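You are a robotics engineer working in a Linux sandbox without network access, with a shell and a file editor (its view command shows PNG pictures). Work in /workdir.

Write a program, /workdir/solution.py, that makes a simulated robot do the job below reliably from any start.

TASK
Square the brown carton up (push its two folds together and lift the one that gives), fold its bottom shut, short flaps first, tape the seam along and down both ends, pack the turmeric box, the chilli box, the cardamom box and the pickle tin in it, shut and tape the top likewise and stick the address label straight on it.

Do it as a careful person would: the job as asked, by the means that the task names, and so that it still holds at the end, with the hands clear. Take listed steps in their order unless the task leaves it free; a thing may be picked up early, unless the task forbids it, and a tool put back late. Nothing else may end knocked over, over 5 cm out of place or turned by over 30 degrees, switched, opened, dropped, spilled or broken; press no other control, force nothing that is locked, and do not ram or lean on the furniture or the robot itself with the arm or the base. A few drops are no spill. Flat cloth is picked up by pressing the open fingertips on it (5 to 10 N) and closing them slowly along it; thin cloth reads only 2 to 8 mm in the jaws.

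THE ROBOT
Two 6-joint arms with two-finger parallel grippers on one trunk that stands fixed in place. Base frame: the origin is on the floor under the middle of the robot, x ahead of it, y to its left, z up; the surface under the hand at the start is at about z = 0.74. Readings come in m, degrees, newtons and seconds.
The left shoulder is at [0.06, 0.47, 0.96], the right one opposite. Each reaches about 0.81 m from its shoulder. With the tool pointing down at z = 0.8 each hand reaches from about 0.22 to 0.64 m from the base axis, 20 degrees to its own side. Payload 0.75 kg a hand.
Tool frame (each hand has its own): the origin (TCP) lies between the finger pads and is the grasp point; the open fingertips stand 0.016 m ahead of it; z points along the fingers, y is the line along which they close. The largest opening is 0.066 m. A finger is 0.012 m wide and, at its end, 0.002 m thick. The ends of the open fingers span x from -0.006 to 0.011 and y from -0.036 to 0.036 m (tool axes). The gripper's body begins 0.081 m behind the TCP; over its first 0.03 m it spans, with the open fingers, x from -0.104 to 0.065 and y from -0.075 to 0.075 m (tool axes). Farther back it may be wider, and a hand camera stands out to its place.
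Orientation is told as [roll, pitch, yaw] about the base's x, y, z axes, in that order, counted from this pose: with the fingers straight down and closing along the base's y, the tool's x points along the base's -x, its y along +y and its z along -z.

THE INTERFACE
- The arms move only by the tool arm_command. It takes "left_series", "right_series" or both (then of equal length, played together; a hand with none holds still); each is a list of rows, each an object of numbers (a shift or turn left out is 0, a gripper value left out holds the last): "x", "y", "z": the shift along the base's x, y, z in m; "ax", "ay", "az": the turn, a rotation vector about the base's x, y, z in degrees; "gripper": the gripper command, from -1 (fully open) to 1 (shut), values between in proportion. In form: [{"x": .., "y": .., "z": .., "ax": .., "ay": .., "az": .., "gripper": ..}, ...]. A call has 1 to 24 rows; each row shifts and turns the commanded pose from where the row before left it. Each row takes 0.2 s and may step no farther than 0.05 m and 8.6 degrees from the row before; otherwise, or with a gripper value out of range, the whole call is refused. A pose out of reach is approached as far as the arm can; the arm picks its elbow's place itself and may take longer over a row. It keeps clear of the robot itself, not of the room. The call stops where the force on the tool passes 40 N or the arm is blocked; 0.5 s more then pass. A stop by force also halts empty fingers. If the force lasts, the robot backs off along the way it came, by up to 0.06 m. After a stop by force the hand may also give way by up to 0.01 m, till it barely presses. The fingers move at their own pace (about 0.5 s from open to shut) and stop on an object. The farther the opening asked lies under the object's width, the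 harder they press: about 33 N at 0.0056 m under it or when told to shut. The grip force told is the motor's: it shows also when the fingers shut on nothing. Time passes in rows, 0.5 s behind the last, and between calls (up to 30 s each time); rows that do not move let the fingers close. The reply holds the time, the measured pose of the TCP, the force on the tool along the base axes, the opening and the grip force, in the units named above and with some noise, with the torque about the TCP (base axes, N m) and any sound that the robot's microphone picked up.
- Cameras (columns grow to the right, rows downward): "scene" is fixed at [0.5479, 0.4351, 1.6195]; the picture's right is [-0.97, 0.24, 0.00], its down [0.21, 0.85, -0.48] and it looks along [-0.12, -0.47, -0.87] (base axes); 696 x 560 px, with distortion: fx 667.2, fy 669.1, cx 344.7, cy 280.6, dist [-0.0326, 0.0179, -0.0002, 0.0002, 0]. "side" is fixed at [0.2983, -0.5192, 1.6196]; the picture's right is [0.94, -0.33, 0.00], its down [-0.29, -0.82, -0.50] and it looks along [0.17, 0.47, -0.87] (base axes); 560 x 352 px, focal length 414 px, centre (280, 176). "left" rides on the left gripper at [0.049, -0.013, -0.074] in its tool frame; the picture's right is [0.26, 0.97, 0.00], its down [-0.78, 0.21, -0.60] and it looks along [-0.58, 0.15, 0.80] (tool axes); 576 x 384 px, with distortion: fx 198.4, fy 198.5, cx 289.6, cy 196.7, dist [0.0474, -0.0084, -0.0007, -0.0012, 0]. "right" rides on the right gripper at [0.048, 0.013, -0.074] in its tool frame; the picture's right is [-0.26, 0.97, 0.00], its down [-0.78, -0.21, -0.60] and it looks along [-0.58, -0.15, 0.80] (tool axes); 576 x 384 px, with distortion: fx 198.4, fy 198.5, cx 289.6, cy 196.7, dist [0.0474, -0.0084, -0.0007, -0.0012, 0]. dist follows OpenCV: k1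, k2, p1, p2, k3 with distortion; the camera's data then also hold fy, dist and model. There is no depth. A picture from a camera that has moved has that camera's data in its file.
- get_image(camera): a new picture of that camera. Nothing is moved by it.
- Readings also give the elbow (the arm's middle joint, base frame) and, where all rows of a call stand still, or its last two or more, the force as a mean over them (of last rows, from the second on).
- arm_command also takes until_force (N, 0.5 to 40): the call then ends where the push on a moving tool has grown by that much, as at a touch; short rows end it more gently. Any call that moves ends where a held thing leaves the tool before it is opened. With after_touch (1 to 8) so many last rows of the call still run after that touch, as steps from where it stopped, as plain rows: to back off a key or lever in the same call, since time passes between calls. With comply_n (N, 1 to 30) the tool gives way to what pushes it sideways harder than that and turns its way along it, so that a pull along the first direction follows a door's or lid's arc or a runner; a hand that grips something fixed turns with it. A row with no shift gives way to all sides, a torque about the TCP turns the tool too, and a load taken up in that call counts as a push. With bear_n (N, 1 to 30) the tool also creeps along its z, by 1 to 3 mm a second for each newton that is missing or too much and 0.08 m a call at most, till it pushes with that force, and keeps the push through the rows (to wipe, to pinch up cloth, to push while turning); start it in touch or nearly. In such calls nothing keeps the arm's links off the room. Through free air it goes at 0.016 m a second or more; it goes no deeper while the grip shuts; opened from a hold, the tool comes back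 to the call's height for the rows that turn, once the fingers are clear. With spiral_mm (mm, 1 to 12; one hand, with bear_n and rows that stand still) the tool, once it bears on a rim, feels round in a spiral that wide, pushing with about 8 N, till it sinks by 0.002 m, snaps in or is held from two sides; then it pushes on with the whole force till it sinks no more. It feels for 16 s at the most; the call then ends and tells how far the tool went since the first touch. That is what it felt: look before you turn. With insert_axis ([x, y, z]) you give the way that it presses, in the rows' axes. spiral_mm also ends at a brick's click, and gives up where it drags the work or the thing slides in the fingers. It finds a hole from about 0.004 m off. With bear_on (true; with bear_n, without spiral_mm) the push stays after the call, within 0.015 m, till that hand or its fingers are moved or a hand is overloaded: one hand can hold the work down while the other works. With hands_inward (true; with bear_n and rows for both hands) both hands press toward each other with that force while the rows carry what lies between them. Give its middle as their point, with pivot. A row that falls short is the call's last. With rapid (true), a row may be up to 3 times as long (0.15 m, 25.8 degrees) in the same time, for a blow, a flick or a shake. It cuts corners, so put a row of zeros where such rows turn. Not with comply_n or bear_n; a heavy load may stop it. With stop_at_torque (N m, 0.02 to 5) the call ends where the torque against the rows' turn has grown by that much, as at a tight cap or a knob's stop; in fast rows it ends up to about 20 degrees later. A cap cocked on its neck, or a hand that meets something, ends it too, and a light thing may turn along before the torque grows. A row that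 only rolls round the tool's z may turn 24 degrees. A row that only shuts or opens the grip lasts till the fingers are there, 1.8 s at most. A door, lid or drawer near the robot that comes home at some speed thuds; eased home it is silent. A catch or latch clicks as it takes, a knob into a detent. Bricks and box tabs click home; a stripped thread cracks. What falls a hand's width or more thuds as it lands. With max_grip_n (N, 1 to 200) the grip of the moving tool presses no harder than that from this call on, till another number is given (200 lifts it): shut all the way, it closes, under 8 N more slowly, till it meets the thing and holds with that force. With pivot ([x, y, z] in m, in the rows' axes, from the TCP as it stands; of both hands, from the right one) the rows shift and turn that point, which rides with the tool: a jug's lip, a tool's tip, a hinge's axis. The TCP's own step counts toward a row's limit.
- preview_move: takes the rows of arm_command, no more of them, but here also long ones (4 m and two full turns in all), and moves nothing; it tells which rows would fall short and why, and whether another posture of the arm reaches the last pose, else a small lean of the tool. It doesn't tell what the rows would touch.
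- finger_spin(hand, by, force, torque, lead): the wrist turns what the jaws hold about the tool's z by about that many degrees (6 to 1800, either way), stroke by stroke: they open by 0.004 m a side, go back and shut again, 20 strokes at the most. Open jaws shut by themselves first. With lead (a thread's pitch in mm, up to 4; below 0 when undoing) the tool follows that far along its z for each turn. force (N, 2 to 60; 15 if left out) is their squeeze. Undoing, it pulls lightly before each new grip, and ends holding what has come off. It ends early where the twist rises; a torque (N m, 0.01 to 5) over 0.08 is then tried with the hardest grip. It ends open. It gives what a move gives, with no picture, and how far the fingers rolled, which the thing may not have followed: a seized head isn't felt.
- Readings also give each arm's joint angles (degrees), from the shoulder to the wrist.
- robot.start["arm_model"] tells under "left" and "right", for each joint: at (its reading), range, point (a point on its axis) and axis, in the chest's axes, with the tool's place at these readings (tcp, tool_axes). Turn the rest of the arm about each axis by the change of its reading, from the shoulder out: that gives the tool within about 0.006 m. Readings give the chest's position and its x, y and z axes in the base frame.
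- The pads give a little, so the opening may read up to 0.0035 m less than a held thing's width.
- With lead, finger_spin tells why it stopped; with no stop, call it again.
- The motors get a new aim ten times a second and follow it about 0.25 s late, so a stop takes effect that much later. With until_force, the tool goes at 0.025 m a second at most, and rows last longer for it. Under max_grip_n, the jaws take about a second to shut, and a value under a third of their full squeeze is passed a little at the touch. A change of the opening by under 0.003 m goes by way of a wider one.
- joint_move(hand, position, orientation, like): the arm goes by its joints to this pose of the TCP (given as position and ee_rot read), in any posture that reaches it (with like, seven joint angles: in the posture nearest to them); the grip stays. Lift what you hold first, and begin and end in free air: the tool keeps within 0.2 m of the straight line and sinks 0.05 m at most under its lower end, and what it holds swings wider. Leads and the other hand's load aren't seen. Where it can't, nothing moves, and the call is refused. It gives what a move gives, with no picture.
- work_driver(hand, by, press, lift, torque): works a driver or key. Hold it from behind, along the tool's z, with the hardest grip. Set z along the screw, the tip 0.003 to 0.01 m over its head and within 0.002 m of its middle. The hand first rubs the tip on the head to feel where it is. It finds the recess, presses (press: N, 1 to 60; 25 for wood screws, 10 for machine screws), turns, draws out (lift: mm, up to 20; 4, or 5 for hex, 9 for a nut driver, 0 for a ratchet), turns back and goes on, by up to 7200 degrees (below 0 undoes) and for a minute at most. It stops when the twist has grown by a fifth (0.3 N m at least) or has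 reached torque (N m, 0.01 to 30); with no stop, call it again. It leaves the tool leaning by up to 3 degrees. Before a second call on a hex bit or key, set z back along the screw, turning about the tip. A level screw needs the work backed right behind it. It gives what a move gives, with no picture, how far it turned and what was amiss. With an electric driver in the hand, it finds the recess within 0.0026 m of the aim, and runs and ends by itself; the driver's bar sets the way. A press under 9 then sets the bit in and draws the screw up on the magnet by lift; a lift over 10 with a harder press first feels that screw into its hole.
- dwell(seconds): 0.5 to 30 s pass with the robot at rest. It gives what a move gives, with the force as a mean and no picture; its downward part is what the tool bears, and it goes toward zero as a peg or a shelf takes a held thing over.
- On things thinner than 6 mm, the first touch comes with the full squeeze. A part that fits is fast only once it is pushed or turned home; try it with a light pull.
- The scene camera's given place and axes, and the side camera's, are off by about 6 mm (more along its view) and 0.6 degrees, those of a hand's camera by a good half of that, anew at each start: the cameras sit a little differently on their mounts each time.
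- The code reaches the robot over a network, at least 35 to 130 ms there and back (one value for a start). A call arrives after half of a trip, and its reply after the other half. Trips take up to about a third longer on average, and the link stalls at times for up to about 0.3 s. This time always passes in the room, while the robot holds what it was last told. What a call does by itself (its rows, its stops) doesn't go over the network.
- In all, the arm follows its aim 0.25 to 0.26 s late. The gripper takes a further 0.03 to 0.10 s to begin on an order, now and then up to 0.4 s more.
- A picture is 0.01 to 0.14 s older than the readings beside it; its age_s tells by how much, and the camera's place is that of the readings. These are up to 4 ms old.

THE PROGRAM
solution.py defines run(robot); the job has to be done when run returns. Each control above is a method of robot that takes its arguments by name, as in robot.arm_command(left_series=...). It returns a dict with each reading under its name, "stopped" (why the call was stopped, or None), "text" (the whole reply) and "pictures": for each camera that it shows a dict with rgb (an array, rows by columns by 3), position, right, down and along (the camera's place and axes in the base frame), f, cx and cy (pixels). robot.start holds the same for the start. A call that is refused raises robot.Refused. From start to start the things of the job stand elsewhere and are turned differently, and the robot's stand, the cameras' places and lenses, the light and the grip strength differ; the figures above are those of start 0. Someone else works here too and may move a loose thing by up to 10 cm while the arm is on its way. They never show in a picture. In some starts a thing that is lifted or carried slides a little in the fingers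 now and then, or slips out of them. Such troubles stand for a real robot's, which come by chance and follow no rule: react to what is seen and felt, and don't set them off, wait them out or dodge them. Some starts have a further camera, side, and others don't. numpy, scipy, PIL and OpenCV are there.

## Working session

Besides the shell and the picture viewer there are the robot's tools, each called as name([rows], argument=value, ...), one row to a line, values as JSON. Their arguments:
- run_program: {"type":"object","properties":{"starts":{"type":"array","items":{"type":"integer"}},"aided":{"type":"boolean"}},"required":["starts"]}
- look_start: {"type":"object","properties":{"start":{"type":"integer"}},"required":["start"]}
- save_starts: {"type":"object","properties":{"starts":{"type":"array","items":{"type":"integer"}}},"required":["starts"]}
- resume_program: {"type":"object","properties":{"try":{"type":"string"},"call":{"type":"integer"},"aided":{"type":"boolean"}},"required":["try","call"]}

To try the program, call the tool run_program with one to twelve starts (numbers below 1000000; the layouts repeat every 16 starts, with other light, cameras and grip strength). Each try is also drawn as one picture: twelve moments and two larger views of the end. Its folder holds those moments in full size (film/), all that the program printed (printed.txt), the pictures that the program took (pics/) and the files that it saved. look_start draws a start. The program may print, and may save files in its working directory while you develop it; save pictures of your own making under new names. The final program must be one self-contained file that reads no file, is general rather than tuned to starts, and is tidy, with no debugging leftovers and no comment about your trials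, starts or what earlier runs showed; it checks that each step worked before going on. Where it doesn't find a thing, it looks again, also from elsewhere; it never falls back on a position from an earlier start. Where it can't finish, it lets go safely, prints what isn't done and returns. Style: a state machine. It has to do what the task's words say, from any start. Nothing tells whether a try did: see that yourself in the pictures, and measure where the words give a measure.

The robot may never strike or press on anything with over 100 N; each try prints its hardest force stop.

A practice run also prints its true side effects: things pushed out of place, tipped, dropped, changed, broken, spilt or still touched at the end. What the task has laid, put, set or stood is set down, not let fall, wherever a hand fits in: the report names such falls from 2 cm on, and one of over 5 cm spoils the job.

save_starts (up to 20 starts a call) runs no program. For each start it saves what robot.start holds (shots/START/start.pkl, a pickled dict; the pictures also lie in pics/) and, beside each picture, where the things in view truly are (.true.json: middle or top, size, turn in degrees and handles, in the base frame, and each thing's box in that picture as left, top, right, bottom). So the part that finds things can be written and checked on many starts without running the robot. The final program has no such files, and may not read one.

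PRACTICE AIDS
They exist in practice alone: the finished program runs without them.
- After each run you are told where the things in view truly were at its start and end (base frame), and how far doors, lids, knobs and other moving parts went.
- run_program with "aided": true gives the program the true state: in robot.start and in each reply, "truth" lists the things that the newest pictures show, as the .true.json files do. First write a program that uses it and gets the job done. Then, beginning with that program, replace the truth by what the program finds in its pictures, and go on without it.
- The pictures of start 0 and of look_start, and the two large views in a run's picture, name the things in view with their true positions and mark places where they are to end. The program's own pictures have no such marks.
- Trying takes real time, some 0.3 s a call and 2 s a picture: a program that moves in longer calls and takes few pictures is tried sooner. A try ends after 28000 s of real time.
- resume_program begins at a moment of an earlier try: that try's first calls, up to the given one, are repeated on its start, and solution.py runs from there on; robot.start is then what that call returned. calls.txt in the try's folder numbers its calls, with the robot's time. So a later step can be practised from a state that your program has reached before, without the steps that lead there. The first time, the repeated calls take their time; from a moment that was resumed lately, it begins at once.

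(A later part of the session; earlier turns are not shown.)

```bash
cd /workdir; cat src/10_geometry.py src/20_arms.py
```

```text
"""Square up a flat carton, tape its bottom, pack it, tape its top and label it.

Lengths are in metres and angles in degrees, in the robot's base frame.
"""
from collections import Counter, namedtuple
from dataclasses import dataclass, field, replace
from functools import lru_cache, partial
from itertools import product

import cv2
import numpy as np
from scipy.spatial.transform import Rotation

AHEAD, LEFT, UP = np.eye(3)
NONE = np.zeros(3)


class Trouble(Exception):
    """A step did not work."""


# ---------------------------------------------------------------- geometry

def sin(angle):
    return np.sin(np.radians(angle))


def cos(angle):
    return np.cos(np.radians(angle))


def vec(*values):
    return np.array(values, float)


def norm(v):
    return float(np.linalg.norm(v))


def unit(v):
    return np.asarray(v, float) / norm(v)


def heading(angle):
    return vec(cos(angle), sin(angle), 0)


def bearing(v):
    return float(np.degrees(np.arctan2(v[1], v[0])))


def wrap(angle, period=360):
    return (angle + period / 2) % period - period / 2


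def turn(rotvec):
    return cv2.Rodrigues(np.radians(np.asarray(rotvec, float)))[0]


def rotvec(matrix):
    return np.degrees(Rotation.from_matrix(matrix).as_rotvec())


def about_y(angle):
    c, s = cos(angle), sin(angle)
    return np.array([[c, 0, s], [0, 1, 0], [-s, 0, c]])


def about_z(angle):
    c, s = cos(angle), sin(angle)
    return np.array([[c, -s, 0], [s, c, 0], [0, 0, 1]])


def tool_axes(along, camera_side):
    """The tool pointing `along`, with its camera towards `camera_side`."""
    z = unit(along)
    x = unit(camera_side - z * (camera_side @ z))
    return np.column_stack([x, np.cross(z, x), z])


def leaning(towards, tilt):
    """The tool tilted from straight down `towards` a level direction, camera underneath."""
    return tool_axes(towards * sin(tilt) - UP * cos(tilt), -towards * cos(tilt) - UP * sin(tilt))


class Frame(namedtuple("Frame", "place axes")):
    def at(self, point):
        return self.place + self.axes @ point

    def carrying(self, other):
        return Frame(self.at(other.place), self.axes @ other.axes)


@lru_cache(maxsize=None)
def prism(sides):
    """The edges of the unit prism: their ends, and the outward normals of the two faces that meet there."""
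    faces = [heading(360 * k / sides) for k in range(sides)]
    corners = [heading(360 * (k + 0.5) / sides) / cos(180 / sides) for k in range(sides)]
    edges = [(corners[k - 1] + up, corners[k] + up, faces[k], up) for k in range(sides) for up in (UP, -UP)]
    return np.array(edges + [(corners[k - 1] - UP, corners[k - 1] + UP, faces[k - 1], faces[k]) for k in range(sides)])


class Box(namedtuple("Box", "middle axes half sides", defaults=(4,))):
    """A box, or with many sides a cylinder about its third axis."""

    def at(self, local):
        return self.middle + (local * self.half) @ self.axes.T

    def local(self, points):
        return (points - self.middle) @ self.axes / self.half

    def distance(self, points):
        beyond = np.abs((points - self.middle) @ self.axes)
        if self.sides > 4:
            beyond[..., :2] = np.linalg.norm(beyond[..., :2], axis=-1, keepdims=True) * vec(1, 0)
        beyond -= self.half
        return np.linalg.norm(np.maximum(beyond, 0), axis=-1) + np.minimum(beyond.max(axis=-1), 0)

    def hit(self, eye, points, limit=np.inf):
        """Whether the rays from the eye through the points meet the box, within `limit` times their distance."""
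        start = self.local(eye)
        way = self.local(points) - start + 1e-12
        near, far = np.sort([(-1 - start) / way, (1 - start) / way], axis=0)
        return np.maximum(near.max(axis=-1), 0) < np.minimum(far.min(axis=-1), limit)

    def outline(self, eye, spacing):
        """Local places along the outline that the eye sees, and its directions there."""
        edges = prism(self.sides)
        facing = edges[:, 2:] @ self.local(eye) > 1
        starts, ends = np.moveaxis(edges[facing[:, 0] != facing[:, 1], :2], 1, 0)
        ways = self.at(ends) - self.at(starts)
        lengths = np.linalg.norm(ways, axis=1)
        run = np.arange(spacing / 2, lengths.sum(), spacing)
        edge = np.searchsorted(np.cumsum(lengths), run)
        left = (np.cumsum(lengths)[edge] - run) / lengths[edge]
        return ends[edge] + (starts - ends)[edge] * left[:, None], ways[edge] / lengths[edge, None]


def clearance(balls, boxes):
    """The least gap between balls (rows of x, y, z, radius) and boxes."""
    return min((float((box.distance(balls[:, :3]) - balls[:, 3]).min()) for box in boxes), default=1.0)


# ---------------------------------------------------------------- arms

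WIDE = 0.066
FINGERTIP = vec(0.002, 0, 0.016)


class Goal(namedtuple("Goal", "place axes opening push", defaults=(None, None, None, NONE))):
    """Where an arm's working point is to go and the force it is to exert there; what is left out stays as it is."""

    def shifted(self, shift):
        return self._replace(place=self.place + shift)

    def pushing(self, force):
        return self._replace(push=force)


class Arm:
    """Kinematics of one arm, and what it was last told.

    True joint angles are the readings plus `offset`. Moves are planned in true
    angles and sent as the poses that the robot would read there.
    """
    ELBOW, FOREARM, HAND = vec(0.05955, 0, 0.3), 0.3, 0.1997
    LOW = vec(-170, -99, 33, -169, -100, -169)
    HIGH = vec(170, 65, 165, 169, 121, 169)
    OFFSET_SPREAD = vec(1.3, 0.6, 0.6, 2.7, 2.7, 2.7)
    FRICTION = vec(0.15, 0.85, 0.45, 0.05, 0.15, 0.15)  # how far each joint trails its aim
    STIFFNESS = np.radians(vec(50, 250, 227, 78, 60, 12))  # N m per degree

    def __init__(self, name):
        self.name = name
        self.sign = 1 if name == "right" else -1
        self.shoulder = vec(0.06, -0.47 * self.sign, 0.96)
        self.offset = np.zeros(6)
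        self.trailing = np.zeros(6)
        self.point, self.push = FINGERTIP, NONE
        self.reading = self.width = self.aim = self.told = None
        self.hold(None)

    def hold(self, thing, weight=0.0, balls=()):
        """Note what the hand holds, with balls round it in tool axes."""
        self.held, self.weight, self.load = thing, weight, np.reshape(balls, (-1, 4))

    def chain(self, q):
        """Elbow, wrist, TCP and tool axes."""
        upper = about_z(self.sign * q[0]) @ about_y(q[1])
        fore = upper @ about_y(q[2])
        axes = fore @ about_z(self.sign * q[3]) @ about_y(q[4]) @ about_z(self.sign * q[5])
        elbow = self.shoulder + upper @ self.ELBOW
        wrist = elbow + fore[:, 2] * self.FOREARM
        return elbow, wrist, wrist + axes[:, 2] * self.HAND, axes

    def pose(self, q):
        _, _, tcp, axes = self.chain(q)
        return Goal(tcp + axes @ self.point, axes)

    def postures(self, goal):
        """The joint angles, within their limits, that reach the goal."""
        wrist = goal.place - goal.axes @ (self.point + UP * self.HAND) - self.shoulder
        upper = norm(self.ELBOW)
        crook = np.degrees(np.arctan2(self.ELBOW[0], self.ELBOW[2]))
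        c = (wrist @ wrist - upper ** 2 - self.FOREARM ** 2) / (2 * upper * self.FOREARM)
        if abs(c) > 1:
            return []
        bend = np.degrees(np.arccos(c))
        lift = np.degrees(np.arctan2(norm(wrist[:2]), wrist[2])
                          - np.arctan2(self.FOREARM * sin(bend), upper + self.FOREARM * c))
        m = (about_z(bearing(wrist)) @ about_y(lift + bend)).T @ goal.axes
        pitch = np.degrees(np.arccos(np.clip(m[2, 2], -1, 1)))
        found = [vec(self.sign * bearing(wrist), lift - crook, bend + crook, self.sign * bearing(s * m[:, 2]),
                     s * pitch, self.sign * bearing(s * vec(-m[2, 0], m[2, 1]))) for s in (1, -1)]
        return [q for q in found if np.all((q - self.offset > self.LOW) & (q - self.offset < self.HIGH))]

    def follow(self, q, goal):
        """The posture for a goal near the pose at q, or None."""
        found = [p for p in self.postures(goal) if np.abs(p - q).max() < 60]
        return found[0] if found else None

    def balls(self, q, opening):
        """Balls round the fingers, hand, load and forearm."""
        elbow, wrist, tcp, axes = self.chain(q)
        hand = np.vstack([hand_balls(opening), self.load])
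        hand[:, :3] = tcp + hand[:, :3] @ axes.T
        return np.vstack([hand, np.c_[np.linspace(wrist, elbow, 7), np.full(7, 0.035)]])

    def room_along(self, path, boxes, bend=18):
        """The least gap to the boxes at the path's goals, in the best posture; -1 where it is out of reach."""
        def room(q):
            gaps = []
            for goal in path:
                q = self.follow(q, goal)
                if q is None or abs(q[4]) < bend:
                    return -1
                gaps.append(clearance(self.balls(q, path[0].opening or WIDE), boxes))
            return min(gaps)
        return max(map(room, self.postures(path[0])), default=-1)

    def first_possible(self, paths, boxes=()):
        """The first of the paths that the arm can follow from where it is, clear of the boxes."""
        for path in paths:
            rows = plan_lines({self: path}, {self: self.aim})
            if rows and all(clearance(self.balls(row[self][0], self.width), boxes) > 0.004 for row in rows):
                return path
        raise Trouble("the %s arm does not reach" % self.name)

    def strain(self, q):
        """How far the joints yield to the push and to the load's weight."""
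        def work(angles):
            _, _, tcp, axes = self.chain(angles)
            return (tcp + axes @ self.point) @ self.push + (tcp + axes @ self.point * 0.4)[2] * self.weight
        return np.degrees([work(q + d) - work(q - d) for d in np.eye(6) / 2]) / self.STIFFNESS

    @property
    def goal(self):
        return self.pose(self.aim)._replace(push=self.push)

    @property
    def hand(self):
        return Frame(*self.chain(self.reading + self.offset)[2:])

    @property
    def now(self):
        return self.pose(self.reading + self.offset)

    def by(self, shift, opening=None):
        return Goal(self.goal.place + shift, None, opening)

    def back(self, distance, opening=None):
        return self.by(-self.goal.axes[:, 2] * distance, opening)

    def settle(self):
        """Take the readings as what the arm is being told; right only where it presses on nothing."""
        self.push = NONE
        self.told = self.chain(self.reading + self.FRICTION * self.trailing + self.strain(self.reading))[2:]

    def row(self, q, opening, push=NONE):
        """The row of arm_command that takes the arm on to the true angles q."""
        before = self.aim + self.strain(self.aim)
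        self.aim, self.push = q, push
        q = q + self.strain(q)
        self.trailing = np.clip(self.trailing + (q - before) / 0.15, -1, 1)
        tcp, axes = self.chain(q - self.offset + self.FRICTION * self.trailing)[2:]
        shift, twist = tcp - self.told[0], rotvec(axes @ self.told[1].T)
        shift *= 0.0499 / max(0.0499, norm(shift))
        twist *= 8.55 / max(8.55, norm(twist))
        self.told = self.told[0] + shift, turn(twist) @ self.told[1]
        row = dict(zip(("x", "y", "z", "ax", "ay", "az"), map(float, np.r_[shift, twist])))
        if opening is not None:
            row["gripper"] = float(np.clip(1 - 2 * opening / WIDE, -1, 1))
        return row


def hand_balls(opening):
    half = opening / 2
    side = [(x, half + r, z, r) for z, r, xs in ((0.012, 0.003, (-0.003, 0.008)), (-0.005, 0.004, (-0.008, 0.01)),
                                                 (-0.025, 0.007, (-0.011, 0.012)), (-0.05, 0.011, (-0.017, 0.017)))
            for x in xs] + [(0, 0.058, -0.095, 0.017), (0, 0.03, -0.095, 0.022)]
    middle = [(0.054, 0.013, -0.087, 0.012), (0.054, -0.013, -0.087, 0.012), (-0.081, 0, -0.105, 0.027),
              (-0.045, 0, -0.12, 0.02), (0, 0, -0.115, 0.033), (0, 0, -0.155, 0.033)]
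    return np.array(side + [(x, -y, z, r) for x, y, z, r in side] + middle)


def between(start, end, part):
    return Goal(start.place + (end.place - start.place) * part,
                turn(rotvec(end.axes @ start.axes.T) * part) @ start.axes, end.opening,
                start.push + (end.push - start.push) * part)


def completed(goal, before):
    if goal.place is None:
        goal = goal._replace(place=before.place, push=before.push)
    return goal._replace(axes=before.axes) if goal.axes is None else goal


def carried(goal, middle, *stages):
    """The goals of a hand on a thing that makes each (shift, turn about its middle) in turn."""
    path = [goal]
    for shift, twist in stages:
        count = int(norm(twist) / 6) + 1
        part = turn(twist / count)
        for _ in range(count):
            place, axes, _, push = path[-1]
            path.append(Goal(middle + part @ (place - middle) + shift / count, part @ axes, None, part @ push))
            middle = middle + shift / count
    return path[1:]


def plan_lines(paths, starts, step=0.035):
    """Rows of {arm: (angles, opening)} along straight lines through the goals, the arms in step.

    Gives None where a line leaves the arm's reach.
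    """
    rows, q, pushes = [], dict(starts), {arm: arm.push for arm in paths}
    for k in range(max(map(len, paths.values()))):
        legs = {}
        for arm, path in paths.items():
            start = arm.pose(q[arm])._replace(push=pushes[arm])
            legs[arm] = start, completed(path[k] if k < len(path) else Goal(), start)
            pushes[arm] = legs[arm][1].push
        count = 1.0
        for arm, (start, end) in legs.items():
            length, angle = norm(end.place - start.place), norm(rotvec(end.axes @ start.axes.T))
            count = max(count, length / step, angle / 7, (length + np.radians(angle) * norm(arm.point)) / 0.04,
                        norm(end.push - start.push) / 3)
        done, stride = 0.0, 1 / np.ceil(count)
        while done < 1 - 1e-6:
            for share in (1, 1 / 2, 1 / 4, 1 / 8, 1 / 16):
                part = min(1.0, done + stride * share)
                new = {arm: arm.follow(q[arm], between(*legs[arm], part)) for arm in paths}
                if all(p is not None and np.abs(p - q[arm]).max() < 12 for arm, p in new.items()):
                    break
            else:
                return None
            done, q = part, new
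            rows.append({arm: (q[arm], *between(*legs[arm], part)[2:]) for arm in paths})
    return rows


def plan_swing(arm, postures):
    """Joint angles, row by row, straight from each posture to the next."""
    rows = []
    for start, end in zip(postures, postures[1:]):
        poses = [arm.chain(q)[2:] for q in np.linspace(start, end, 9)]
        pace = max(max(norm(b[0] - a[0]) / 0.042, norm(rotvec(b[1] @ a[1].T)) / 7.5) for a, b in zip(poses, poses[1:]))
        rows += list(np.linspace(start, end, int(max(8 * pace, np.abs(end - start).max() / 11)) + 2)[1:])
    return rows


class Body:
    """Both arms, moved through the robot's controls."""
    REST = vec(5, -35, 105, 0, 80, 0)

    def __init__(self, robot, obstacles):
        self.robot = robot
        self.obstacles = obstacles
        self.left, self.right = self.arms = Arm("left"), Arm("right")
        self.heard = ""
        self.take(robot.start)
        for arm in self.arms:
            self.start_afresh(arm)

    def take(self, reply):
        for arm in self.arms:
            arm.reading = np.delete(np.asarray(reply[arm.name + "_joint angles"], float), 2)
            arm.width = reply[arm.name + "_gripper_width"]
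        self.time = reply["t"]
        self.heard += str(reply.get("heard") or "")

    @staticmethod
    def start_afresh(arm):
        arm.settle()
        arm.aim = arm.reading + arm.offset

    def play(self, rows, **options):
        """Send planned rows; tells whether they ran to their end."""
        for first in range(0, len(rows), 24):
            part, began = rows[first:first + 24], self.time
            series = {arm.name + "_series": [arm.row(*row[arm]) for row in part] for arm in part[0]}
            reply = self.robot.arm_command(**series, **options)
            self.take(reply)
            if reply["stopped"] or self.time - began < 0.2 * len(part):
                for arm in part[0]:
                    self.start_afresh(arm)
                return False
        return True

    def move(self, left=None, right=None, step=0.035, may_stop=False, **options):
        """Go along straight lines through a goal, or a list of goals, for either hand."""
        paths = {arm: [path] if isinstance(path, Goal) else path
                 for arm, path in zip(self.arms, (left, right)) if path is not None}
        rows = plan_lines(paths, {arm: arm.aim for arm in paths}, step)
        if rows is None:
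            raise Trouble("a move leads out of reach")
        ended = self.play(rows, **options)
        if not ended and not may_stop:
            raise Trouble("a move was stopped")
        return ended

    def move_one(self, arm, path, **options):
        return self.move(**{arm.name: path}, **options)

    def correct(self, *arms):
        """In free air, take out what the hands have come to rest beside their goals."""
        for _ in range(2):
            off = [arm for arm in arms if norm(arm.now.place - arm.goal.place) > 0.0025]
            for arm in arms:
                arm.settle()
            if not off:
                return
            goals = {arm.name: arm.goal for arm in off}
            for arm in off:
                self.start_afresh(arm)
            self.move(**goals)

    def room(self, arm, q, opening):
        """How near the arm in this posture comes to things or to the other arm."""
        other = self.right if arm is self.left else self.left
        mine, theirs = arm.balls(q, opening), other.balls(other.aim, other.width)
        gaps = np.linalg.norm(mine[:, None, :3] - theirs[:, :3], axis=2) - mine[:, 3:] - theirs[:, 3]
        return min(clearance(mine, self.obstacles()), float(gaps.min()) - 0.015)

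    def free_way(self, arm, end, opening):
        """Joint angles, row by row, of the shortest way to a posture that keeps clear, if need be back and up first."""
        def ways_out(q):
            place, axes = arm.pose(q)[:2]
            inwards, back = unit((arm.shoulder - place) * vec(1, 1, 0)), -axes[:, 2] * 0.06

            def moved(shift):
                near = (arm.follow(q, Goal(place + shift + inwards * nearer, axes)) for nearer in (0, 0.05, 0.1))
                return next((p for p in near if p is not None), q + vec(0, -110 * shift[2], 0, 0, 0, 0))
            return [[q], [q, moved(back)]] + [way for up in (0.06, 0.13, 0.22) for way in
                                              ([q, moved(UP * up)], [q, moved(back), moved(back + UP * up)])]

        @lru_cache(maxsize=None)
        def room_between(*ends):
            return min(self.room(arm, q, opening) / (2 if abs(q[4]) < 14 else 1) for q in plan_swing(arm, np.array(ends)))
        ways = [out + middle + home[::-1] for out, middle, home in product(ways_out(arm.aim), ([], [self.REST]), ways_out(end))]
        needed, best = min(0.03, self.room(arm, arm.aim, opening), self.room(arm, end, opening)) - 0.003, (-1, None)
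        for way in sorted(ways, key=lambda postures: np.linalg.norm(np.diff(postures, axis=0), axis=1).sum()):
            room = min(room_between(tuple(a), tuple(b)) for a, b in zip(way, way[1:]))
            if room > best[0] + 0.001:
                best = room, way
            if room >= needed:
                break
        if best[0] < min(needed - 0.002, 0.005):
            raise Trouble("no free way for the %s arm" % arm.name)
        return plan_swing(arm, best[1])

    def swing(self, arm, end, opening=None):
        """Go through free air to a posture."""
        way = self.free_way(arm, end, max(arm.width, opening or 0))
        bent = np.array([abs(q[4] - arm.offset[4]) > 14 for q in way])
        for rows in np.split(way, np.flatnonzero(np.diff(bent)) + 1):
            if abs(rows[0][4] - arm.offset[4]) <= 14:
                self.by_joints(arm, rows[-1])
            elif not self.play([{arm: (q, opening)} for q in rows]):
                raise Trouble("the %s arm was stopped on its way" % arm.name)
        arm.settle()

    def swing_both(self, *ends):
        """Take both arms at once, in an upward bow, to postures high over the table and each on its own side."""
        count = max(len(plan_swing(arm, [arm.aim, end])) for arm, end in zip(self.arms, ends))
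        bow = vec(0, -min(count * 0.6, 12), 0, 0, 0, 0)
        rows = [{arm: (arm.aim + (end - arm.aim) * part + bow * sin(180 * part), None if arm.held else WIDE)
                 for arm, end in zip(self.arms, ends)} for part in np.linspace(0, 1, int(count * 1.2) + 2)[1:]]
        if not self.play(rows + rows[-1:]):
            raise Trouble("an arm was stopped on its way")

    def by_joints(self, arm, q):
        """Go straight to a posture by the joints, as the wrist must where it is nearly stretched."""
        tcp, axes = arm.chain(q - arm.offset)[2:]
        told = Rotation.from_matrix(axes @ np.diag([-1.0, 1, -1])).as_euler("xyz", degrees=True)
        self.take(self.robot.joint_move(hand=arm.name, position=tcp.tolist(), orientation=told.tolist(),
                                        like=np.insert(q - arm.offset, 2, 0).tolist()))
        arm.aim, arm.told = q, (tcp, axes)

    def choose(self, arm, paths, touching, fitting=np.any):
        """The first path, with its starting posture, that keeps the wrist bent and meets nothing but `touching`.

        Failing that, the one that comes nearest to it; None if none can be followed.
        """
        best, boxes = None, self.obstacles(touching, "table")
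        for path in paths:
            for q in sorted(filter(fitting, arm.postures(path[0])), key=lambda p: np.abs(p - arm.aim).sum()):
                postures = [row[arm][0] for row in plan_lines({arm: path}, {arm: q}) or ()]
                room = min((clearance(arm.balls(p, path[0].opening or arm.width), boxes) for p in postures), default=-1)
                if room > -0.016:
                    lack = max(18 - min(abs(p[4]) for p in postures), 0) + max(0.004 - room, 0) * 3000
                    if not lack:
                        return path, q
                    if best is None or lack < best[0] - 1:
                        best = lack, path, q
        return best and best[1:]

    def approach(self, arm, paths, touching="carton", fitting=np.any):
        """Go through free air to the start of the best of these paths, and give that path."""
        chosen = self.choose(arm, paths, touching, fitting)
        if not chosen:
            raise Trouble("the %s arm has no way to the %s" % (arm.name, touching))
        path, q = chosen
        self.swing(arm, q, path[0].opening)
        self.correct(arm)
        return path

    def rest(self, *arms):
        for arm in arms:
            if np.abs(arm.aim - self.REST).max() > 10:
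                self.swing(arm, self.REST)
```

```bash
cd /workdir; cat src/60_job.py | head -330
```

```text
# ---------------------------------------------------------------- the goods

class GoodsWork(Bench):
    """Picking the goods up and putting them down."""
    HOLDS = [Hold(tilt, aside, roll) for tilt in (0, 20, 38) for aside in (0, -12, 12, -22, 22) for roll in (0, 180)]

    @staticmethod
    def way_down(good, hold):
        """From where the hand's camera sees a good, over it, to the grip."""
        grip = good.grasp(hold)
        return [good.grasp(hold, 0.035, WIDE).shifted(-grip.axes[:, 2] * 0.035), good.grasp(hold, 0.035), grip]

    def room_at(self, arm, good, hold):
        return arm.room_along(self.way_down(good, hold)[::2], self.obstacles(good.name, "table"))

    def lift_good(self, arm, turned, hold):
        """Pick up a good, turned as given, where it is seen to lie; False if it no longer lies about there."""
        body, good = self.body, self.things[turned.name]
        good.become(turned)
        body.approach(arm, [self.way_down(good, hold)], good.name)
        if self.see(good.name, arm) > 0.012:
            return False
        _, above, grip = self.way_down(good, hold)
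        body.move_one(arm, above, step=0.015)
        body.correct(arm)
        body.move_one(arm, grip, step=0.008)
        body.move_one(arm, Goal(opening=0))
        if abs(arm.width - good.size[1]) > 0.007:
            raise Trouble("the %s is not in the jaws" % good.name)
        hand = arm.hand
        arm.hold(self.things.pop(good.name), 1.2, np.c_[(good.balls()[:, :3] - hand.place) @ hand.axes, np.full(3, 0.022)])
        self.grip = hold
        body.move_one(arm, good.grasp(hold, 0.065), step=0.02)
        return True

    def put_down(self, arm, spot):
        body = self.body
        body.approach(arm, [[spot.grasp(self.grip, 0.05), spot.grasp(self.grip)]], spot.name)
        body.move_one(arm, spot.grasp(self.grip, -0.002), step=0.012)
        arm.hold(None)
        self.things[spot.name] = spot
        body.move_one(arm, Goal(opening=WIDE))
        body.move_one(arm, spot.grasp(self.grip, 0.065), step=0.02)

    def free_spots(self, good):
        """Places on the table for a good, each with the room round it."""
        boxes, table = self.obstacles(good.name, "table"), self.table
        for x in np.arange(table.near + 0.05, 0.57, 0.02):
            for y in np.arange(table.left - 0.045, -0.06, -0.02):
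                for yaw in [good.yaw] + [bearing(vec(x, y, 0) - arm.shoulder) for arm in self.arms]:
                    spot = replace(good, x=x, y=y, yaw=yaw)
                    room = clearance(spot.balls(), boxes)
                    if room > 0.016:
                        yield room, spot

    def grips(self, arm, good):
        """The ways to take a good, each with its room; best first."""
        found = [(min(self.room_at(arm, turned, hold), 0.015) - (hold.tilt + 3 * abs(hold.aside)) / 1e4, turned, hold)
                 for turned in good.turns() for hold in self.HOLDS if not (good.round and hold.aside)]
        return sorted((grip for grip in found if grip[0] > -0.014), key=lambda grip: -grip[0])[:10]

    def relocate(self, good, spots):
        """Take a good to the first of the spots that a hand can take it to; False if there is none."""
        for arm, other in (self.arms, self.arms[::-1]):
            for _, turned, hold in self.grips(arm, good):
                ends = (end for spot in spots for end in sorted(spot.turns(), key=lambda s: abs(wrap(s.yaw - turned.yaw)))[:2])
                end = next((end for end in ends if self.room_at(arm, end, hold) > 0.008), None)
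                if end:
                    self.body.rest(other)
                    if self.lift_good(arm, turned, hold):
                        self.put_down(arm, end)
                    return True
        return False

    @staticmethod
    def in_the_way(good, keep_out, margin):
        balls, boxes = keep_out
        return min(clearance(balls, good.boxes()), clearance(good.balls(), boxes)) < margin

    def park(self, goods, keep_out):
        """Put one of the goods where it is not in the way, or else nearer to the left hand."""
        for good in sorted(goods, key=lambda g: -g.y):
            spots = [spot for _, spot in sorted(self.free_spots(good),
                                                key=lambda pair: norm(pair[1].foot - good.foot) / 8 - min(pair[0], 0.035))]
            if self.relocate(good, [spot for spot in spots if not self.in_the_way(spot, keep_out, 0.028)][:120]):
                return True
            reach = min(norm(good.foot - self.left.shoulder) - 0.05, 0.66)
            if self.relocate(good, [spot for spot in spots if norm(spot.foot - self.left.shoulder) < reach][:120]):
                return True
        return False

    def packing_grip(self, good, hold):
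        """The good, turned as the right hand best takes it for packing; None where it cannot."""
        room, turned = max(((min(self.room_at(self.right, turned, hold), 0.02) - abs(wrap(turned.yaw - 65)) / 1e5, turned)
                            for turned in good.turns()), key=lambda grip: grip[0])
        return turned if room > 0.006 else None

    def hand_over(self, goods, hold):
        """Put one of the goods where the right hand can take it."""
        handy = vec(self.carton.x - 0.03, 0.03, self.table.height)
        for good in goods:
            spots = sorted(self.free_spots(good), key=lambda pair: norm(pair[1].foot - handy) - min(pair[0], 0.05))
            if self.relocate(good, [spot for _, spot in spots[:150] if self.room_at(self.right, spot, hold) > 0.014]):
                return True
        return False

    def put_inside(self, along, side):
        """Set the good in the right hand on the carton's floor, beside its near or far wall."""
        body, arm, c, good = self.body, self.right, self.carton, self.right.held

        def inside(short, out, lift):
            axes = turn(-c.along * 24 * side) @ leaning(c.along, self.grip.tilt)
            return Goal(c.at(along - short, out * side, good.grip_height + 0.008 - c.DEPTH + lift) + axes @ FINGERTIP, axes)
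        self.reach_one("carton", arm, lambda: [[inside(0.015, 0.029, 0.2), inside(0.015, 0.029, 0)]])
        body.move(right=inside(0.015, 0.029, 0.13), step=0.025)
        body.correct(arm)
        body.move(right=[inside(0.015, 0.029, 0.055), inside(0.015, 0.038, 0.04), inside(0.015, 0.038, 0.01),
                         inside(0, 0.038, 0.006), inside(0, 0.038, 0)], step=0.01)
        if arm.width < 0.02:
            raise Trouble("the %s has slipped out" % good.name)
        if arm.now.place[2] > arm.goal.place[2] + 0.02:
            raise Trouble("the %s does not go down" % good.name)
        arm.hold(None)
        body.move(right=Goal(opening=min(good.size[1] + 0.012, WIDE)))
        body.move(right=[inside(0.008, 0.034, 0.04), inside(0.012, 0.034, 0.2)], step=0.02)


# ---------------------------------------------------------------- the carton

class CartonWork(Bench):
    """Moving, squaring, folding and turning the carton."""

    @property
    def work_place(self):
        """Where the carton is shut and taped: well on the table and in reach of both hands."""
        return Carton(np.clip(self.table.near + 0.115, 0.41, 0.427), -0.19, 27, self.table.height)

    @property
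    def packing_place(self):
        return Carton(0.44, -0.22, 0, self.table.height, upright=True)

    @property
    def holding(self):
        """The left hand pressing the long flaps down, a finger on each."""
        c = self.carton
        return Goal(c.at(0.074, 0, 0.007), leaning(-c.along, 42), WIDE, -UP * 16 - c.along * 2)

    @staticmethod
    def at_fold(flat, arm, along, up, tilt):
        return Goal(flat.at(along, -0.01, up), leaning(arm.sign * flat.along, tilt), 0.05)

    def squaring_way(self, flat, arm, beyond=0.0):
        """Where a hand goes while it opens the flat carton."""
        left = ((0.256, 0.04, 18), (0.256, 0.002, 18), (0.234 - beyond, 0.002, 18), (0.24, 0.01, 36),
                (0.242, 0.014, 45), (0.244, 0.017, 54))
        right = (-0.186, 0.04, 22), (-0.186, 0.004, 22), (-0.128, 0.055, 17), (-0.09, 0.15, 10), (0.07, 0.17, 22)
        return [self.at_fold(flat, arm, *step) for step in (left if arm is self.left else right)]

    def goods_keep_out(self, site):
        """Balls round the left hand, and boxes round the carton, while it is opened at a site and stood up."""
        hand = [self.left.balls(q, 0.05) for goal in self.squaring_way(site, self.left)[1::3]
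                for q in self.left.postures(goal)[:1]]
        swept = [site.with_values(values).patch()[1] for values in np.linspace(self.carton.values, site.values, 4)[1:]]
        standing = self.work_place.patch()[1]._replace(half=vec(0.11, 0.19, 0.3))
        return np.vstack(hand), ([] if site is self.carton else swept) + [standing]

    def suits(self, site, margin):
        """Whether the carton can be opened at a site once the goods are out of the way."""
        fixed = self.obstacles("carton", "table", *GOODS)
        rim = np.array([(*site.at(along, ahead, 0.02), 0) for along in np.linspace(-0.17, 0.24, 15) for ahead in (0, 0.1365)])
        return (min(site.at(along, 0, 0)[0] for along in (-0.17, 0.24)) > self.table.near + 0.04 + margin
                and abs(site.yaw) < 22 and clearance(rim, fixed) > 0.008 + margin
                and all(arm.room_along(self.squaring_way(site, arm, 1.5 * margin), fixed, 12 + 300 * margin) > margin / 2
                        for arm in self.arms))

    def squaring_site(self):
        """The site for opening the carton that takes the least dragging and clearing, and the goods in its way."""
        flat, best = self.carton, None
        moves = [vec(x / 50, y / 50, 0) for x in range(-8, 4) for y in range(-7, 9)]
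        for effort, move in sorted(((norm(m) + 0.03 * m.any(), m) for m in moves), key=lambda pair: pair[0]):
            site, margin = (flat.with_values(flat.values + move), 0.01) if effort else (flat, 0)
            if (best is None or effort < best[0]) and self.suits(site, margin):
                keep_out = self.goods_keep_out(site)
                goods = [good for good in self.goods if self.in_the_way(good, keep_out, 0.005 + margin)]
                effort += sum(1 if good.name in self.stuck else 0.05 for good in goods)
                if best is None or effort < best[0]:
                    best = effort, site, goods
        if not best:
            raise Trouble("there is no room to open the carton")
        return best[1:]

    def drag_flat(self, site):
        """Press the open fingertips on the middle of the flat carton and slide it to a site."""
        flat = self.carton

        def plan():
            middle = flat.at(0.03, 0, 0.014)
            shift = site.at(0.03, 0, 0.014) - middle
            for tilt in (0, 15, 28):
                on = Goal(middle, leaning(heading(bearing(middle - self.right.shoulder)), tilt), WIDE)
                sliding = on.pushing(unit(shift) * 4 - UP * 12)
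                yield [on.shifted(UP * 0.05), on, on.pushing(-UP * 12), sliding, sliding.shifted(shift),
                       on.shifted(shift), on.shifted(shift + UP * 0.06)]
        self.body.move(right=self.reach_one("carton", self.right, plan)[1:], step=0.008)
        flat.become(site)
        self.see("carton")

    def open_flat(self):
        """Push the folds together till the carton buckles, and lift the right one."""
        body, flat = self.body, self.carton
        left, right = (partial(self.at_fold, flat, arm) for arm in self.arms)

        def span():
            return norm(self.left.now.place - self.right.now.place)
        self.reach_both(lambda arm: [self.squaring_way(flat, arm)])
        body.move([left(0.256, 0.002, 18), left(0.244, 0.002, 18)], right(-0.186, 0.004, 22), step=0.008)
        body.move(right=right(-0.148, 0.006, 22), step=0.004)
        shut = span()
        body.move(left(0.236, 0.017, 52), right(-0.128, 0.055, 17), step=0.003)
        for more in (0.006, 0.014, 0.022):
            body.move(left(0.238 - more / 2, 0.018, 54 + more * 200), right(-0.128 + more, 0.075, 25), step=0.004)
            if shut - span() > 0.007:
                break
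        else:
            body.move([left(0.244, 0.004, 18), left(0.256, 0.004, 18)],
                      [right(-0.16, 0.006, 22), right(-0.186, 0.006, 22)], step=0.006)
            raise Trouble("the carton did not open")

    def at_folds(self, corner, lift, gap=0.0):
        """Both hands at the folds of the carton opened so far; past square its left fold rises."""
        flat, tipped = self.carton, max(corner - 90, 0)
        along = flat.LONG * (1 - cos(tipped)) - flat.SHORT * cos(corner - tipped) - 0.005 - gap
        return (self.at_fold(flat, self.left, flat.LONG + 0.003 + gap, lift + flat.LONG * sin(tipped), 53),
                self.at_fold(flat, self.right, along, lift / 2 - 0.004 + flat.SHORT * sin(corner - tipped), 10 + tipped / 4))

    def bend_square(self, start):
        """Bend the carton as far past square as it goes, so that it stays open, and let it spring back."""
        flat = self.carton
        self.move_both([self.at_folds(corner, 0.018) for corner in np.linspace(start, 139, 9)], step=0.01)
        self.move_both([self.at_folds(corner, 0.006) for corner in (120, 105, 90, 80)], step=0.012)
        self.things["carton"] = Tube(flat.x, flat.y, flat.yaw, flat.table, 72)
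        self.body.move([self.left.by(flat.along * 0.02 + UP * up) for up in (0, 0.05)],
                       [self.right.by(-flat.along * 0.02 + UP * up) for up in (0.008, 0.05)], step=0.012)
        self.see("carton")

    @staticmethod
    def at_end(arm, middle, along, tilt, roll, gap=0.0):
        """A hand that presses both fingertips on its end of the carton, or stands off from it by a gap."""
        inwards = arm.sign * along
        return Goal(middle - inwards * (Carton.LENGTH / 2 + 0.002 + gap), leaning(inwards, tilt) @ about_z(arm.sign * roll),
                    0.06, NONE if gap else inwards * 4.5)

    def carry_carton(self, plan, new):
        """Follow a plan that closes in on the carton, carries it till it stands as `new` does, and lets it go."""
        pairs = self.reach_both(plan)
        self.move_both(pairs[1:3], step=0.006)
        self.move_both(pairs[3:-2], step=0.012)
        self.things["carton"] = new
        self.move_both(pairs[-2:], step=0.006)
        self.body.move(*(arm.first_possible([[arm.back(0.03)], [arm.goal]]) for arm in self.arms))
        self.see("carton")

    def stand_up(self):
        """Press the opened carton square between level hands, and stand it on its top flaps."""
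        tube, new = self.carton, self.work_place

        def plan(arm):
            goal = partial(self.at_end, arm)
            first = tube.at(tube.LONG / 2, 0, 0.123 + arm.sign * 0.005)
            last = new.foot + new.across * (0.034 + arm.sign * 0.005) + UP * tube.HALF_HEIGHT
            high = new.foot + vec(0.01, 0, 0.21)
            overhang = max(arm.sign * tube.SHORT * cos(tube.corner), 0)
            for roll in (-90, 90):
                rolling = carried(goal(high + UP * arm.sign * 0.005, LEFT, 90, roll), high, (NONE, LEFT * 90))
                yield ([goal(first, tube.along, 90, roll, gap) for gap in (0.025 + overhang, 1e-4, 0)]
                       + [goal(first + UP * 0.04, tube.along, 90, roll)] + rolling
                       + [goal(last + UP * up, new.along, 75, roll + 90, gap) for up, gap in ((0.03, 0), (0, 0), (0, 0.02))])
        self.carry_carton(plan, new)

    def shift_carton(self, place):
        """Take the carton by its ends, square it, and put it at the given place."""
        c = self.carton
        place = replace(place, yaw=np.clip(place.yaw, c.yaw - 35, c.yaw + 35))

        def plan(arm):
            goal, first = partial(self.at_end, arm), c.at(0, 0, -0.03)
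            last, facing = first + place.foot - c.foot, heading(c.yaw + c.corner)
            first = first + (facing - c.along) * arm.sign * c.LENGTH / 2
            for tilt in (65, 50, 80, 40):
                yield [step.pushing(step.push * (1.4 if c.upright else 0.6)) for step in
                       [goal(first + UP * up, facing, tilt, 0, gap) for up, gap in ((0, 0.03), (0, 1e-4), (0, 0), (0.01, 0))]
                       + [goal(last + UP * up, place.along, tilt, 0, gap) for up, gap in ((0.01, 0), (0, 0), (0, 0.025))]]
        self.carry_carton(plan, replace(c, x=place.x, y=place.y, yaw=place.yaw, corner=90))

    def fold_short_flaps(self):
        """Fold both in; the left hand stays on its flap, and the right one creases its own so that it stays down."""
        body, c = self.body, self.carton

        def arc(arm, angle):
            return Goal(c.at(-arm.sign * (0.123 - 0.06 * sin(angle)), 0, 0.006 * sin(angle) + 0.06 * cos(angle)),
                        leaning(arm.sign * c.along, 63 - 13 * arm.sign), 0.06)
        self.move_both(self.reach_both(lambda arm: [[arc(arm, a) for a in (-20, 0, 20, 45, 65, 82)]])[1:], step=0.01)
        c.flaps[:2] = 94, max(c.flaps[1], 52)
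        on = Goal(c.at(0.08, 0.04, 0.01))
        body.move(left=[Goal(c.at(0.1, 0, 0.05)), Goal(c.at(0.1, 0.04, 0.05), None, 0.035), Goal(c.at(0.082, 0.04, 0.025)),
                        on, on.pushing(-UP * 7)], step=0.012)
        body.move(right=[arc(self.right, 112), Goal(c.at(-0.07, 0, 0.04)), Goal(c.at(-0.11, 0, 0.09))], step=0.015)
        creasing = self.reach_one("carton", self.right, lambda: [[
            Goal(c.at(-0.12, 0.015, 0.06), leaning(c.across, 15), WIDE),
            Goal(c.at(-0.118, 0.015, 0)), Goal(c.at(-0.12, 0.015, -0.03))]])
        body.move(right=creasing[1:], step=0.01)
        body.move(right=Goal(opening=0))
        creased = self.right.width < 0.012
        c.flaps[1] = 91
        body.move(right=Goal(opening=WIDE))
        body.move(right=[Goal(c.at(-0.118, 0.015, 0.03)), Goal(c.at(-0.15, 0, 0.09))])
        if not creased:
            raise Trouble("the right short flap is not creased")

    def crease_long_flap(self, arm):
        """The right hand takes the near flap by its right end, the left the far flap by its left end, and folds it."""
        body, c, flap = self.body, self.carton, 2 if arm is self.right else 3

        def grip(side, angle, out=0.06, opening=None):
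            spoke = UP * cos(angle) + arm.sign * c.across * sin(angle)
            return Goal(c.at(-arm.sign * 0.088, -arm.sign * c.WIDTH / 2, c.STEP) + spoke * out,
                        tool_axes(arm.sign * c.along, side * spoke), opening)
        folding = self.reach_one("carton", arm, lambda: [
            [grip(side, c.flaps[flap], 0.12, 0.04)] + [grip(side, a) for a in np.linspace(c.flaps[flap], 72, 13)]
            for side in (-1, 1)])[1:]
```

```bash
cd /workdir; sed -n 331,610p src/60_job.py
```

```text
        body.move_one(arm, folding[0], step=0.015)
        body.move_one(arm, Goal(opening=0))
        if not 0.001 < arm.width < 0.006:
            raise Trouble("the long flap is not in the jaws")
        body.move_one(arm, folding[1:])
        c.flaps[flap] = 70
        return [goal for goal in folding[::-1] if abs(goal.axes[2, 0]) < cos(35)]

    def fold_long_flaps(self):
        """Fold both in, till the left hand holds them down, a finger on each."""
        body, c = self.body, self.carton
        self.crease_long_flap(self.right)
        if self.left.push.any():
            body.move(left=[self.left.by(UP * 0.025), Goal(c.at(0.16, 0.04, 0.06))], step=0.02)
        body.move(left=self.crease_long_flap(self.left))
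        body.move(left=Goal(opening=0.025))
        body.move(left=self.left.back(0.06))
        c.flaps[[0, 3]] = 88, 36
        arc = [Goal(c.at(0.074, 0.055 - 0.056 * sin(a), 0.006 + 0.056 * cos(a)), self.holding.axes, WIDE,
                    -(c.across * cos(a) + UP * sin(a)) * push) for a, push in ((25, 0), (40, 2), (55, 4), (72, 5))]
        body.approach(self.left, [[arc[0].shifted(UP * 0.05)] + arc])
        body.move(left=arc, step=0.008)
        body.move(right=Goal(opening=0.012))
        body.move(right=self.right.by(-c.along * 0.045), step=0.012)
        body.move(left=self.holding, step=0.008)
        c.flaps[:] = 89, 91, 85, 85
        self.see("carton")
        if c.flaps[2:].min() < 70:
            raise Trouble("the long flaps are not down")

    def turn_over(self):
        """Take the carton by its ends, roll it over in the air and stand it on its bottom for packing."""
        c, new = self.carton, self.packing_place

        def plan(arm):
            goal, roll = partial(self.at_end, arm), 90 + arm.sign * 90
            first, last = c.at(0, 0, -0.068), new.at(0, 0, 0.068 - c.DEPTH)
            high, tilt = (c.foot + new.foot) / 2 + UP * 0.21, 66 - arm.sign * 11
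            yield ([goal(first, c.along, tilt, roll, gap) for gap in (0.03, 1e-4, 0)]
                   + [goal(first + UP * 0.03, c.along, tilt + 5, roll)]
                   + [goal(high, new.along, 90, roll - rolled) for rolled in (0, 90, 180)]
                   + [goal(last + UP * up, new.along, 45 + up * 100, roll - 180, gap)
                      for up, gap in ((0.05, 0), (0, 0), (0, 0.02))])
        self.carry_carton(plan, new)


# ---------------------------------------------------------------- the tape

class TapeWork(Bench):
    """Taking the tape gun, drawing it along the seam and putting it back."""
    # Postures with its nose down; held any flatter, its weight turns it in the jaws.
    HANGING = vec(0, -5, 102, -88, 105, 97), vec(0, -15, 112, -78, -30, 78)

    @staticmethod
    def wrist_for_gun(q):
        return q[4] > 0 and q[5] > 0

    def gun_grips(self, gun):
        """Ways down to the gun's handle, and up again with its nose trailing on the table till it hangs."""
        first = gun.frame.at(gun.GRIP)
        last = vec(0.39, min(first[1], -0.55), first[2])
        for aside in range(0, 25, 4):
            yaw, path = gun.yaw + aside, []
            for a in range(0, 73, 12):
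                nose = heading(yaw + (bearing(last - self.right.shoulder) + 73 - yaw) * (a / 72) ** 1.5)
                path.append(Goal(first + (last - first) * min(a / 48, 1) + UP * (0.197 * sin(a) - 0.02 * (1 - cos(a))),
                                 tool_axes(-nose * sin(a + 4) - UP * cos(a + 4), nose)))
            yield [Goal(first + UP * 0.07, path[0].axes, 0.05)] + path + [Goal(path[-1].place + UP * 0.06)]

    def take_gun(self):
        body, arm, gun = self.body, self.right, self.things["gun"]
        arm.point = NONE
        path = self.reach_one("gun", arm, partial(self.gun_grips, gun), fitting=self.wrist_for_gun)
        body.move(right=path[1], step=0.012)
        body.move(right=Goal(opening=0))
        if not 0.015 < arm.width < 0.03:
            raise Trouble("the tape gun is not in the jaws")
        self.gun_home = self.gun_home or replace(gun)
        jaws = gun.in_jaws(np.zeros(6))
        arm.hold(self.things.pop("gun"), gun.WEIGHT / 2, [(*jaws.at(ball[:3]), ball[3]) for ball in gun.BALLS])
        body.move(right=path[2:], step=0.02)
        arm.weight = gun.WEIGHT
        for q in self.HANGING:
            body.swing(arm, q)

    def put_gun_back(self):
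        body, arm = self.body, self.right
        for q in self.HANGING[::-1] if arm.aim[4] < 0 else ():
            body.swing(arm, q)
        arm.point = NONE
        chosen = body.choose(arm, self.gun_grips(self.gun_home), "carton", self.wrist_for_gun)
        if not chosen:
            raise Trouble("the tape gun's place is out of reach")
        path, q = chosen
        body.swing(arm, plan_lines({arm: path}, {arm: q})[-1][arm][0])
        body.correct(arm)
        body.move(right=[goal.shifted(UP * 0.01) for goal in path[-2:0:-1]], step=0.015)
        arm.hold(None)
        self.things["gun"], self.gun_home = self.gun_home, None
        body.move(right=path[1], step=0.004)
        body.move(right=Goal(opening=0.05))
        body.move(right=path[0], step=0.02)
        arm.point = FINGERTIP

    def see_gun_in_hand(self):
        """The gun's frame in tool axes."""
        gun, hand = self.right.held, self.right.hand
        found = fit(lambda values: gun.solids(hand.carrying(gun.in_jaws(values))), np.zeros(6),
                    (0.006, 0.001, 0.004, 1, 6, 1), self.eyes.look(*self.arms), (0.02, 0.015, 0.01, 0.005, 0.003))
        if found.support < 0.25 or self.right.width < 0.015:
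            raise Trouble("the tape gun does not sit in the jaws")
        return gun.in_jaws(found.values)

    def roller(self, jaws, along, up, lean, push_along=0.0, push_up=0.0, skew=0):
        """The gun with its roller in the seam's plane, and its handle leaning towards the left end."""
        c = self.carton
        nose = -UP * cos(lean) - c.along * sin(lean)
        axes = turn(c.along * skew) @ np.column_stack([nose, np.cross(-c.across, nose), -c.across])
        return Goal(c.at(along, 0, up), axes @ jaws.axes.T, None, c.along * push_along + UP * push_up)

    def roll_up(self, roller, push):
        """Up the right end. On both ends the gun lies as flat as there is room for, so that the push does not wrench it."""
        low, high = (-61, -78) if self.carton.upright else (-84, -84)
        return [roller(-0.16, -0.042, low), roller(-0.136, -0.042, low, push), roller(-0.136, -0.008, high, push, 1),
                roller(-0.134, 0.01, high, 4, 1), roller(-0.128, 0.03, high)]

    @staticmethod
    def roll_down(roller, lean, skew, push):
        """Over the left edge and down that end."""
        roller = partial(roller, skew=skew)
        return [roller(0.124, 0.018, 5, 2, -7, skew=0), roller(0.14, 0.02, 12, 2, skew=0), roller(0.165, 0.02, 25, skew=0),
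                roller(0.165, 0.004, 50), roller(0.15, -0.006, lean), roller(0.136, -0.008, lean, -push, -1),
                roller(0.136, -0.016 - lean / 3100, lean, -push, -1.5)]

    def hold_beside_seam(self):
        """The left hand makes way for the gun and holds the carton down by its far flap."""
        body, c = self.body, self.carton
        on = Goal(c.at(0.075, 0.064, 0.011))
        aside = self.left.first_possible(
            [Goal(c.at(0.08, 0, 0.03)), Goal(c.at(0.1, 0.068, 0.035), leaning(-heading(c.yaw + slant), 63), 0.01),
             on.shifted(UP * 0.009), on.pushing(-UP * 15), Goal(c.at(0.06, 0.064, 0))] for slant in range(48, 75, 4))
        body.move(left=aside[:2])
        body.correct(self.left)
        body.move(left=aside[2:4], step=0.01)

    def draw_tape(self, push):
        """Roll up the right end, along the seam and down the left end, and cut."""
        body, c, jaws = self.body, self.carton, self.see_gun_in_hand()
        self.right.point, roller = jaws.at(Gun.ROLLER), partial(self.roller, jaws)
        self.reach_one("carton", self.right, lambda: [self.roll_up(roller, push)])
        for harder in (0, 2.5):
            body.heard = ""
            body.move(right=self.roll_up(roller, push + harder), step=0.005)
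            if "rip" in body.heard:
                break
            body.move(right=self.right.by(-c.along * 0.035))
        else:
            raise Trouble("the tape does not take on the right end")
        body.move(right=roller(-0.12, 0.032, -3))
        body.move(right=[roller(-0.108, 0.03, -3), roller(-0.106, 0.018, -3), roller(-0.1, 0.018, -3, 1, -8)], step=0.005)
        if self.right.now.place[2] < c.rim + 0.006:
            raise Trouble("the roller slid off the edge")
        body.move(right=roller(-0.015, 0.018, -6, 1, -8), step=0.008)
        self.hold_beside_seam()
        body.move(right=roller(0.09, 0.018, 0, 1, -8), step=0.008)
        ways = [self.roll_down(roller, *pose, push) for pose in ((80, 0), (74, 0), (74, 8), (72, 14), (66, 14), (54, 8))]
        body.move(right=self.right.first_possible(ways, self.obstacles("carton")), step=0.006)
        body.move(right=[self.right.by(c.along * 0.003), roller(0.14, -0.038, 38), roller(0.16, -0.05, 14),
                         roller(0.19, -0.055, 14), roller(0.195, 0.06, 20)], step=0.012)
        c.flaps[:] = 90
        body.move(left=self.left.back(0.1))
        body.rest(self.left)

    def tape_gaps(self):
        """Look at both ends and the seam; gives the places that show bare card where the tape belongs."""
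        c = self.carton
        for arm in self.arms:
            self.body.approach(arm, [[Goal(c.at(-arm.sign * 0.13, 0, 0.07), leaning(arm.sign * c.along, tilt), WIDE)]
                                     for tilt in (45, 35, 55)])
        views = self.eyes.look(*self.arms)
        if self.update("carton", views) is None or not c.taped:
            raise Trouble("the tape does not hold the flaps")
        top, end = c.STEP + c.BOARD / 2, (c.LENGTH + c.BOARD) / 2
        places = {"the right end": ([(-end, up) for up in np.linspace(-0.028, -0.006, 6)], -c.along),
                  "the left end": ([(end, up) for up in np.linspace(-0.028, -0.006, 6)], c.along),
                  "the seam": ([(along, top) for along in np.linspace(-0.11, 0.11, 18)], UP)}
        gaps = []
        for name, (spots, outwards) in places.items():
            points = np.array([[c.at(along, across, up) for across in (-0.045, -0.01, 0.01, 0.045)] for along, up in spots])
            steps = np.fmax.reduce([view.tint_step(points, outwards) for view in views])
            if np.sum(steps < 0.06) > min(np.sum(steps >= 0.06), 3):
                gaps.append(name)
        return gaps


# ---------------------------------------------------------------- the label

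class LabelWork(Bench):
    """Taking the label from the feeder and sticking it on the near top flap."""

    @staticmethod
    def label_grip(middle, yaw, skew, side, back, up):
        """The fingers, nearly level, on the free end of a label that lies flat at `middle`."""
        return Goal(middle - heading(yaw) * (0.043 + back) + UP * up,
                    tool_axes(heading(yaw + skew) * cos(15) - UP * sin(15), heading(yaw + skew + 90 * side)))

    def label_spot(self, along=0.0):
        return self.carton.at(along, -0.041, Carton.STEP + Carton.BOARD / 2)

    def laying(self, hold):
        """The hand's way down with the label, and away from it."""
        return [self.label_grip(self.label_spot(), self.carton.yaw - 90, *hold, back, up) for back, up in
                ((-0.011, 0.08), (-0.011, 0.048), (-0.005, 0.03), (-0.002, 0.016), (0.038, 0.016), (0.07, 0.056))]

    def take_label(self):
        body, arm, feeder = self.body, self.left, self.things["feeder"]

        def plan(hold):
            way = [self.label_grip(feeder.foot + UP * feeder.HEIGHT, feeder.yaw, *hold, back, up)
                   for back, up in ((0.035, 0), (0, 0), (0.015, 0.012), (0.04, 0.07))]
            return [[way[0]._replace(opening=0.03)] + way[1:]]
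        holds = [(skew, side) for skew in (0, -20, 20, -35) for side in (1, -1)]
        rooms = [arm.room_along(plan(hold)[0], self.obstacles("feeder", "table"), 0)
                 if body.choose(arm, [self.laying(hold)], "carton") else -1 for hold in holds]
        hold = holds[np.argmax(np.minimum(rooms, 0.008))]
        towards = heading(bearing(feeder.foot - arm.shoulder))
        self.reach_one("feeder", arm, lambda: [[Goal(feeder.foot + UP * 0.17 - towards * back, leaning(towards, 35), WIDE)]
                                               for back in (0.04, 0.08)])
        path = body.approach(arm, plan(hold), "feeder")
        body.move(left=path[1], step=0.008)
        body.move(left=Goal(opening=0))
        body.move(left=path[2:], step=0.008)
        arm.hold("label", 0.0, (0, 0, 0.075, 0.04))
        self.grip = hold

    def see_label(self, root, yaw, spread):
        """Fit the label's shift, droop and turn about a point near its free end."""
        def build(values):
            axes = about_z(yaw + values[4]) @ about_y(values[3])
            return [("paper", Box(root + values[:3] + axes[:, 0] * 0.043, axes, Feeder.LABEL / 2))]
        return fit(build, np.zeros(5), spread, self.eyes.look(self.right), (0.03, 0.016, 0.008, 0.004))

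    def stick_label(self, hold):
        """Lay it down, hold it with the right hand while the left lets go, and press it on; gives how askew it is."""
        body, c = self.body, self.carton

        def dab(along):
            on = Goal(self.label_spot(along), leaning(c.along, 15), 0.05)
            return [on.shifted(UP * 0.015), on, on.pushing(-UP * 8)]
        watching = Goal(self.label_spot(-0.06) + UP * 0.16, leaning(c.along, 35), WIDE)
        body.approach(self.right, [[watching]])
        laying = self.reach_one("carton", self.left, lambda: [self.laying(hold)])
        seen = self.see_label(self.left.now.place, c.yaw - 90, (0.005, 0.005, 0.003, 15, 8))
        if seen.support < 0.3:
            self.left.hold(None)
            raise Trouble("the label is not in the jaws")
        if seen.sure:
            laying = [Goal(goal.place - seen.values[:3] * vec(1, 1, 0), about_z(-seen.values[4]) @ goal.axes)
                      for goal in laying]
        body.move(left=laying[:-2], step=0.005)
        body.approach(self.right, [[dab(-0.03)[0].shifted(UP * 0.03)] + dab(-0.03)])
        body.move(right=dab(-0.03), step=0.008)
        self.left.hold(None)
        body.move(left=Goal(opening=0.012))
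        body.move(left=laying[-2], step=0.004)
        body.move(left=laying[-1])
        lifted = dab(-0.03)[0]
        for along in (-0.048, -0.012, 0.008, 0.028, 0.048):
            body.move(right=[lifted] + dab(along), step=0.01)
            lifted = dab(along)[0]
        body.move(right=[lifted, watching.shifted(-UP * 0.06)])
        body.rest(self.left)
        self.see("carton")
        seen = self.see_label(self.label_spot(0.043), c.yaw - 90, (0.015, 0.015, 0.001, 1, 10))
        return abs(seen.values[4]) if seen.sure else None
```

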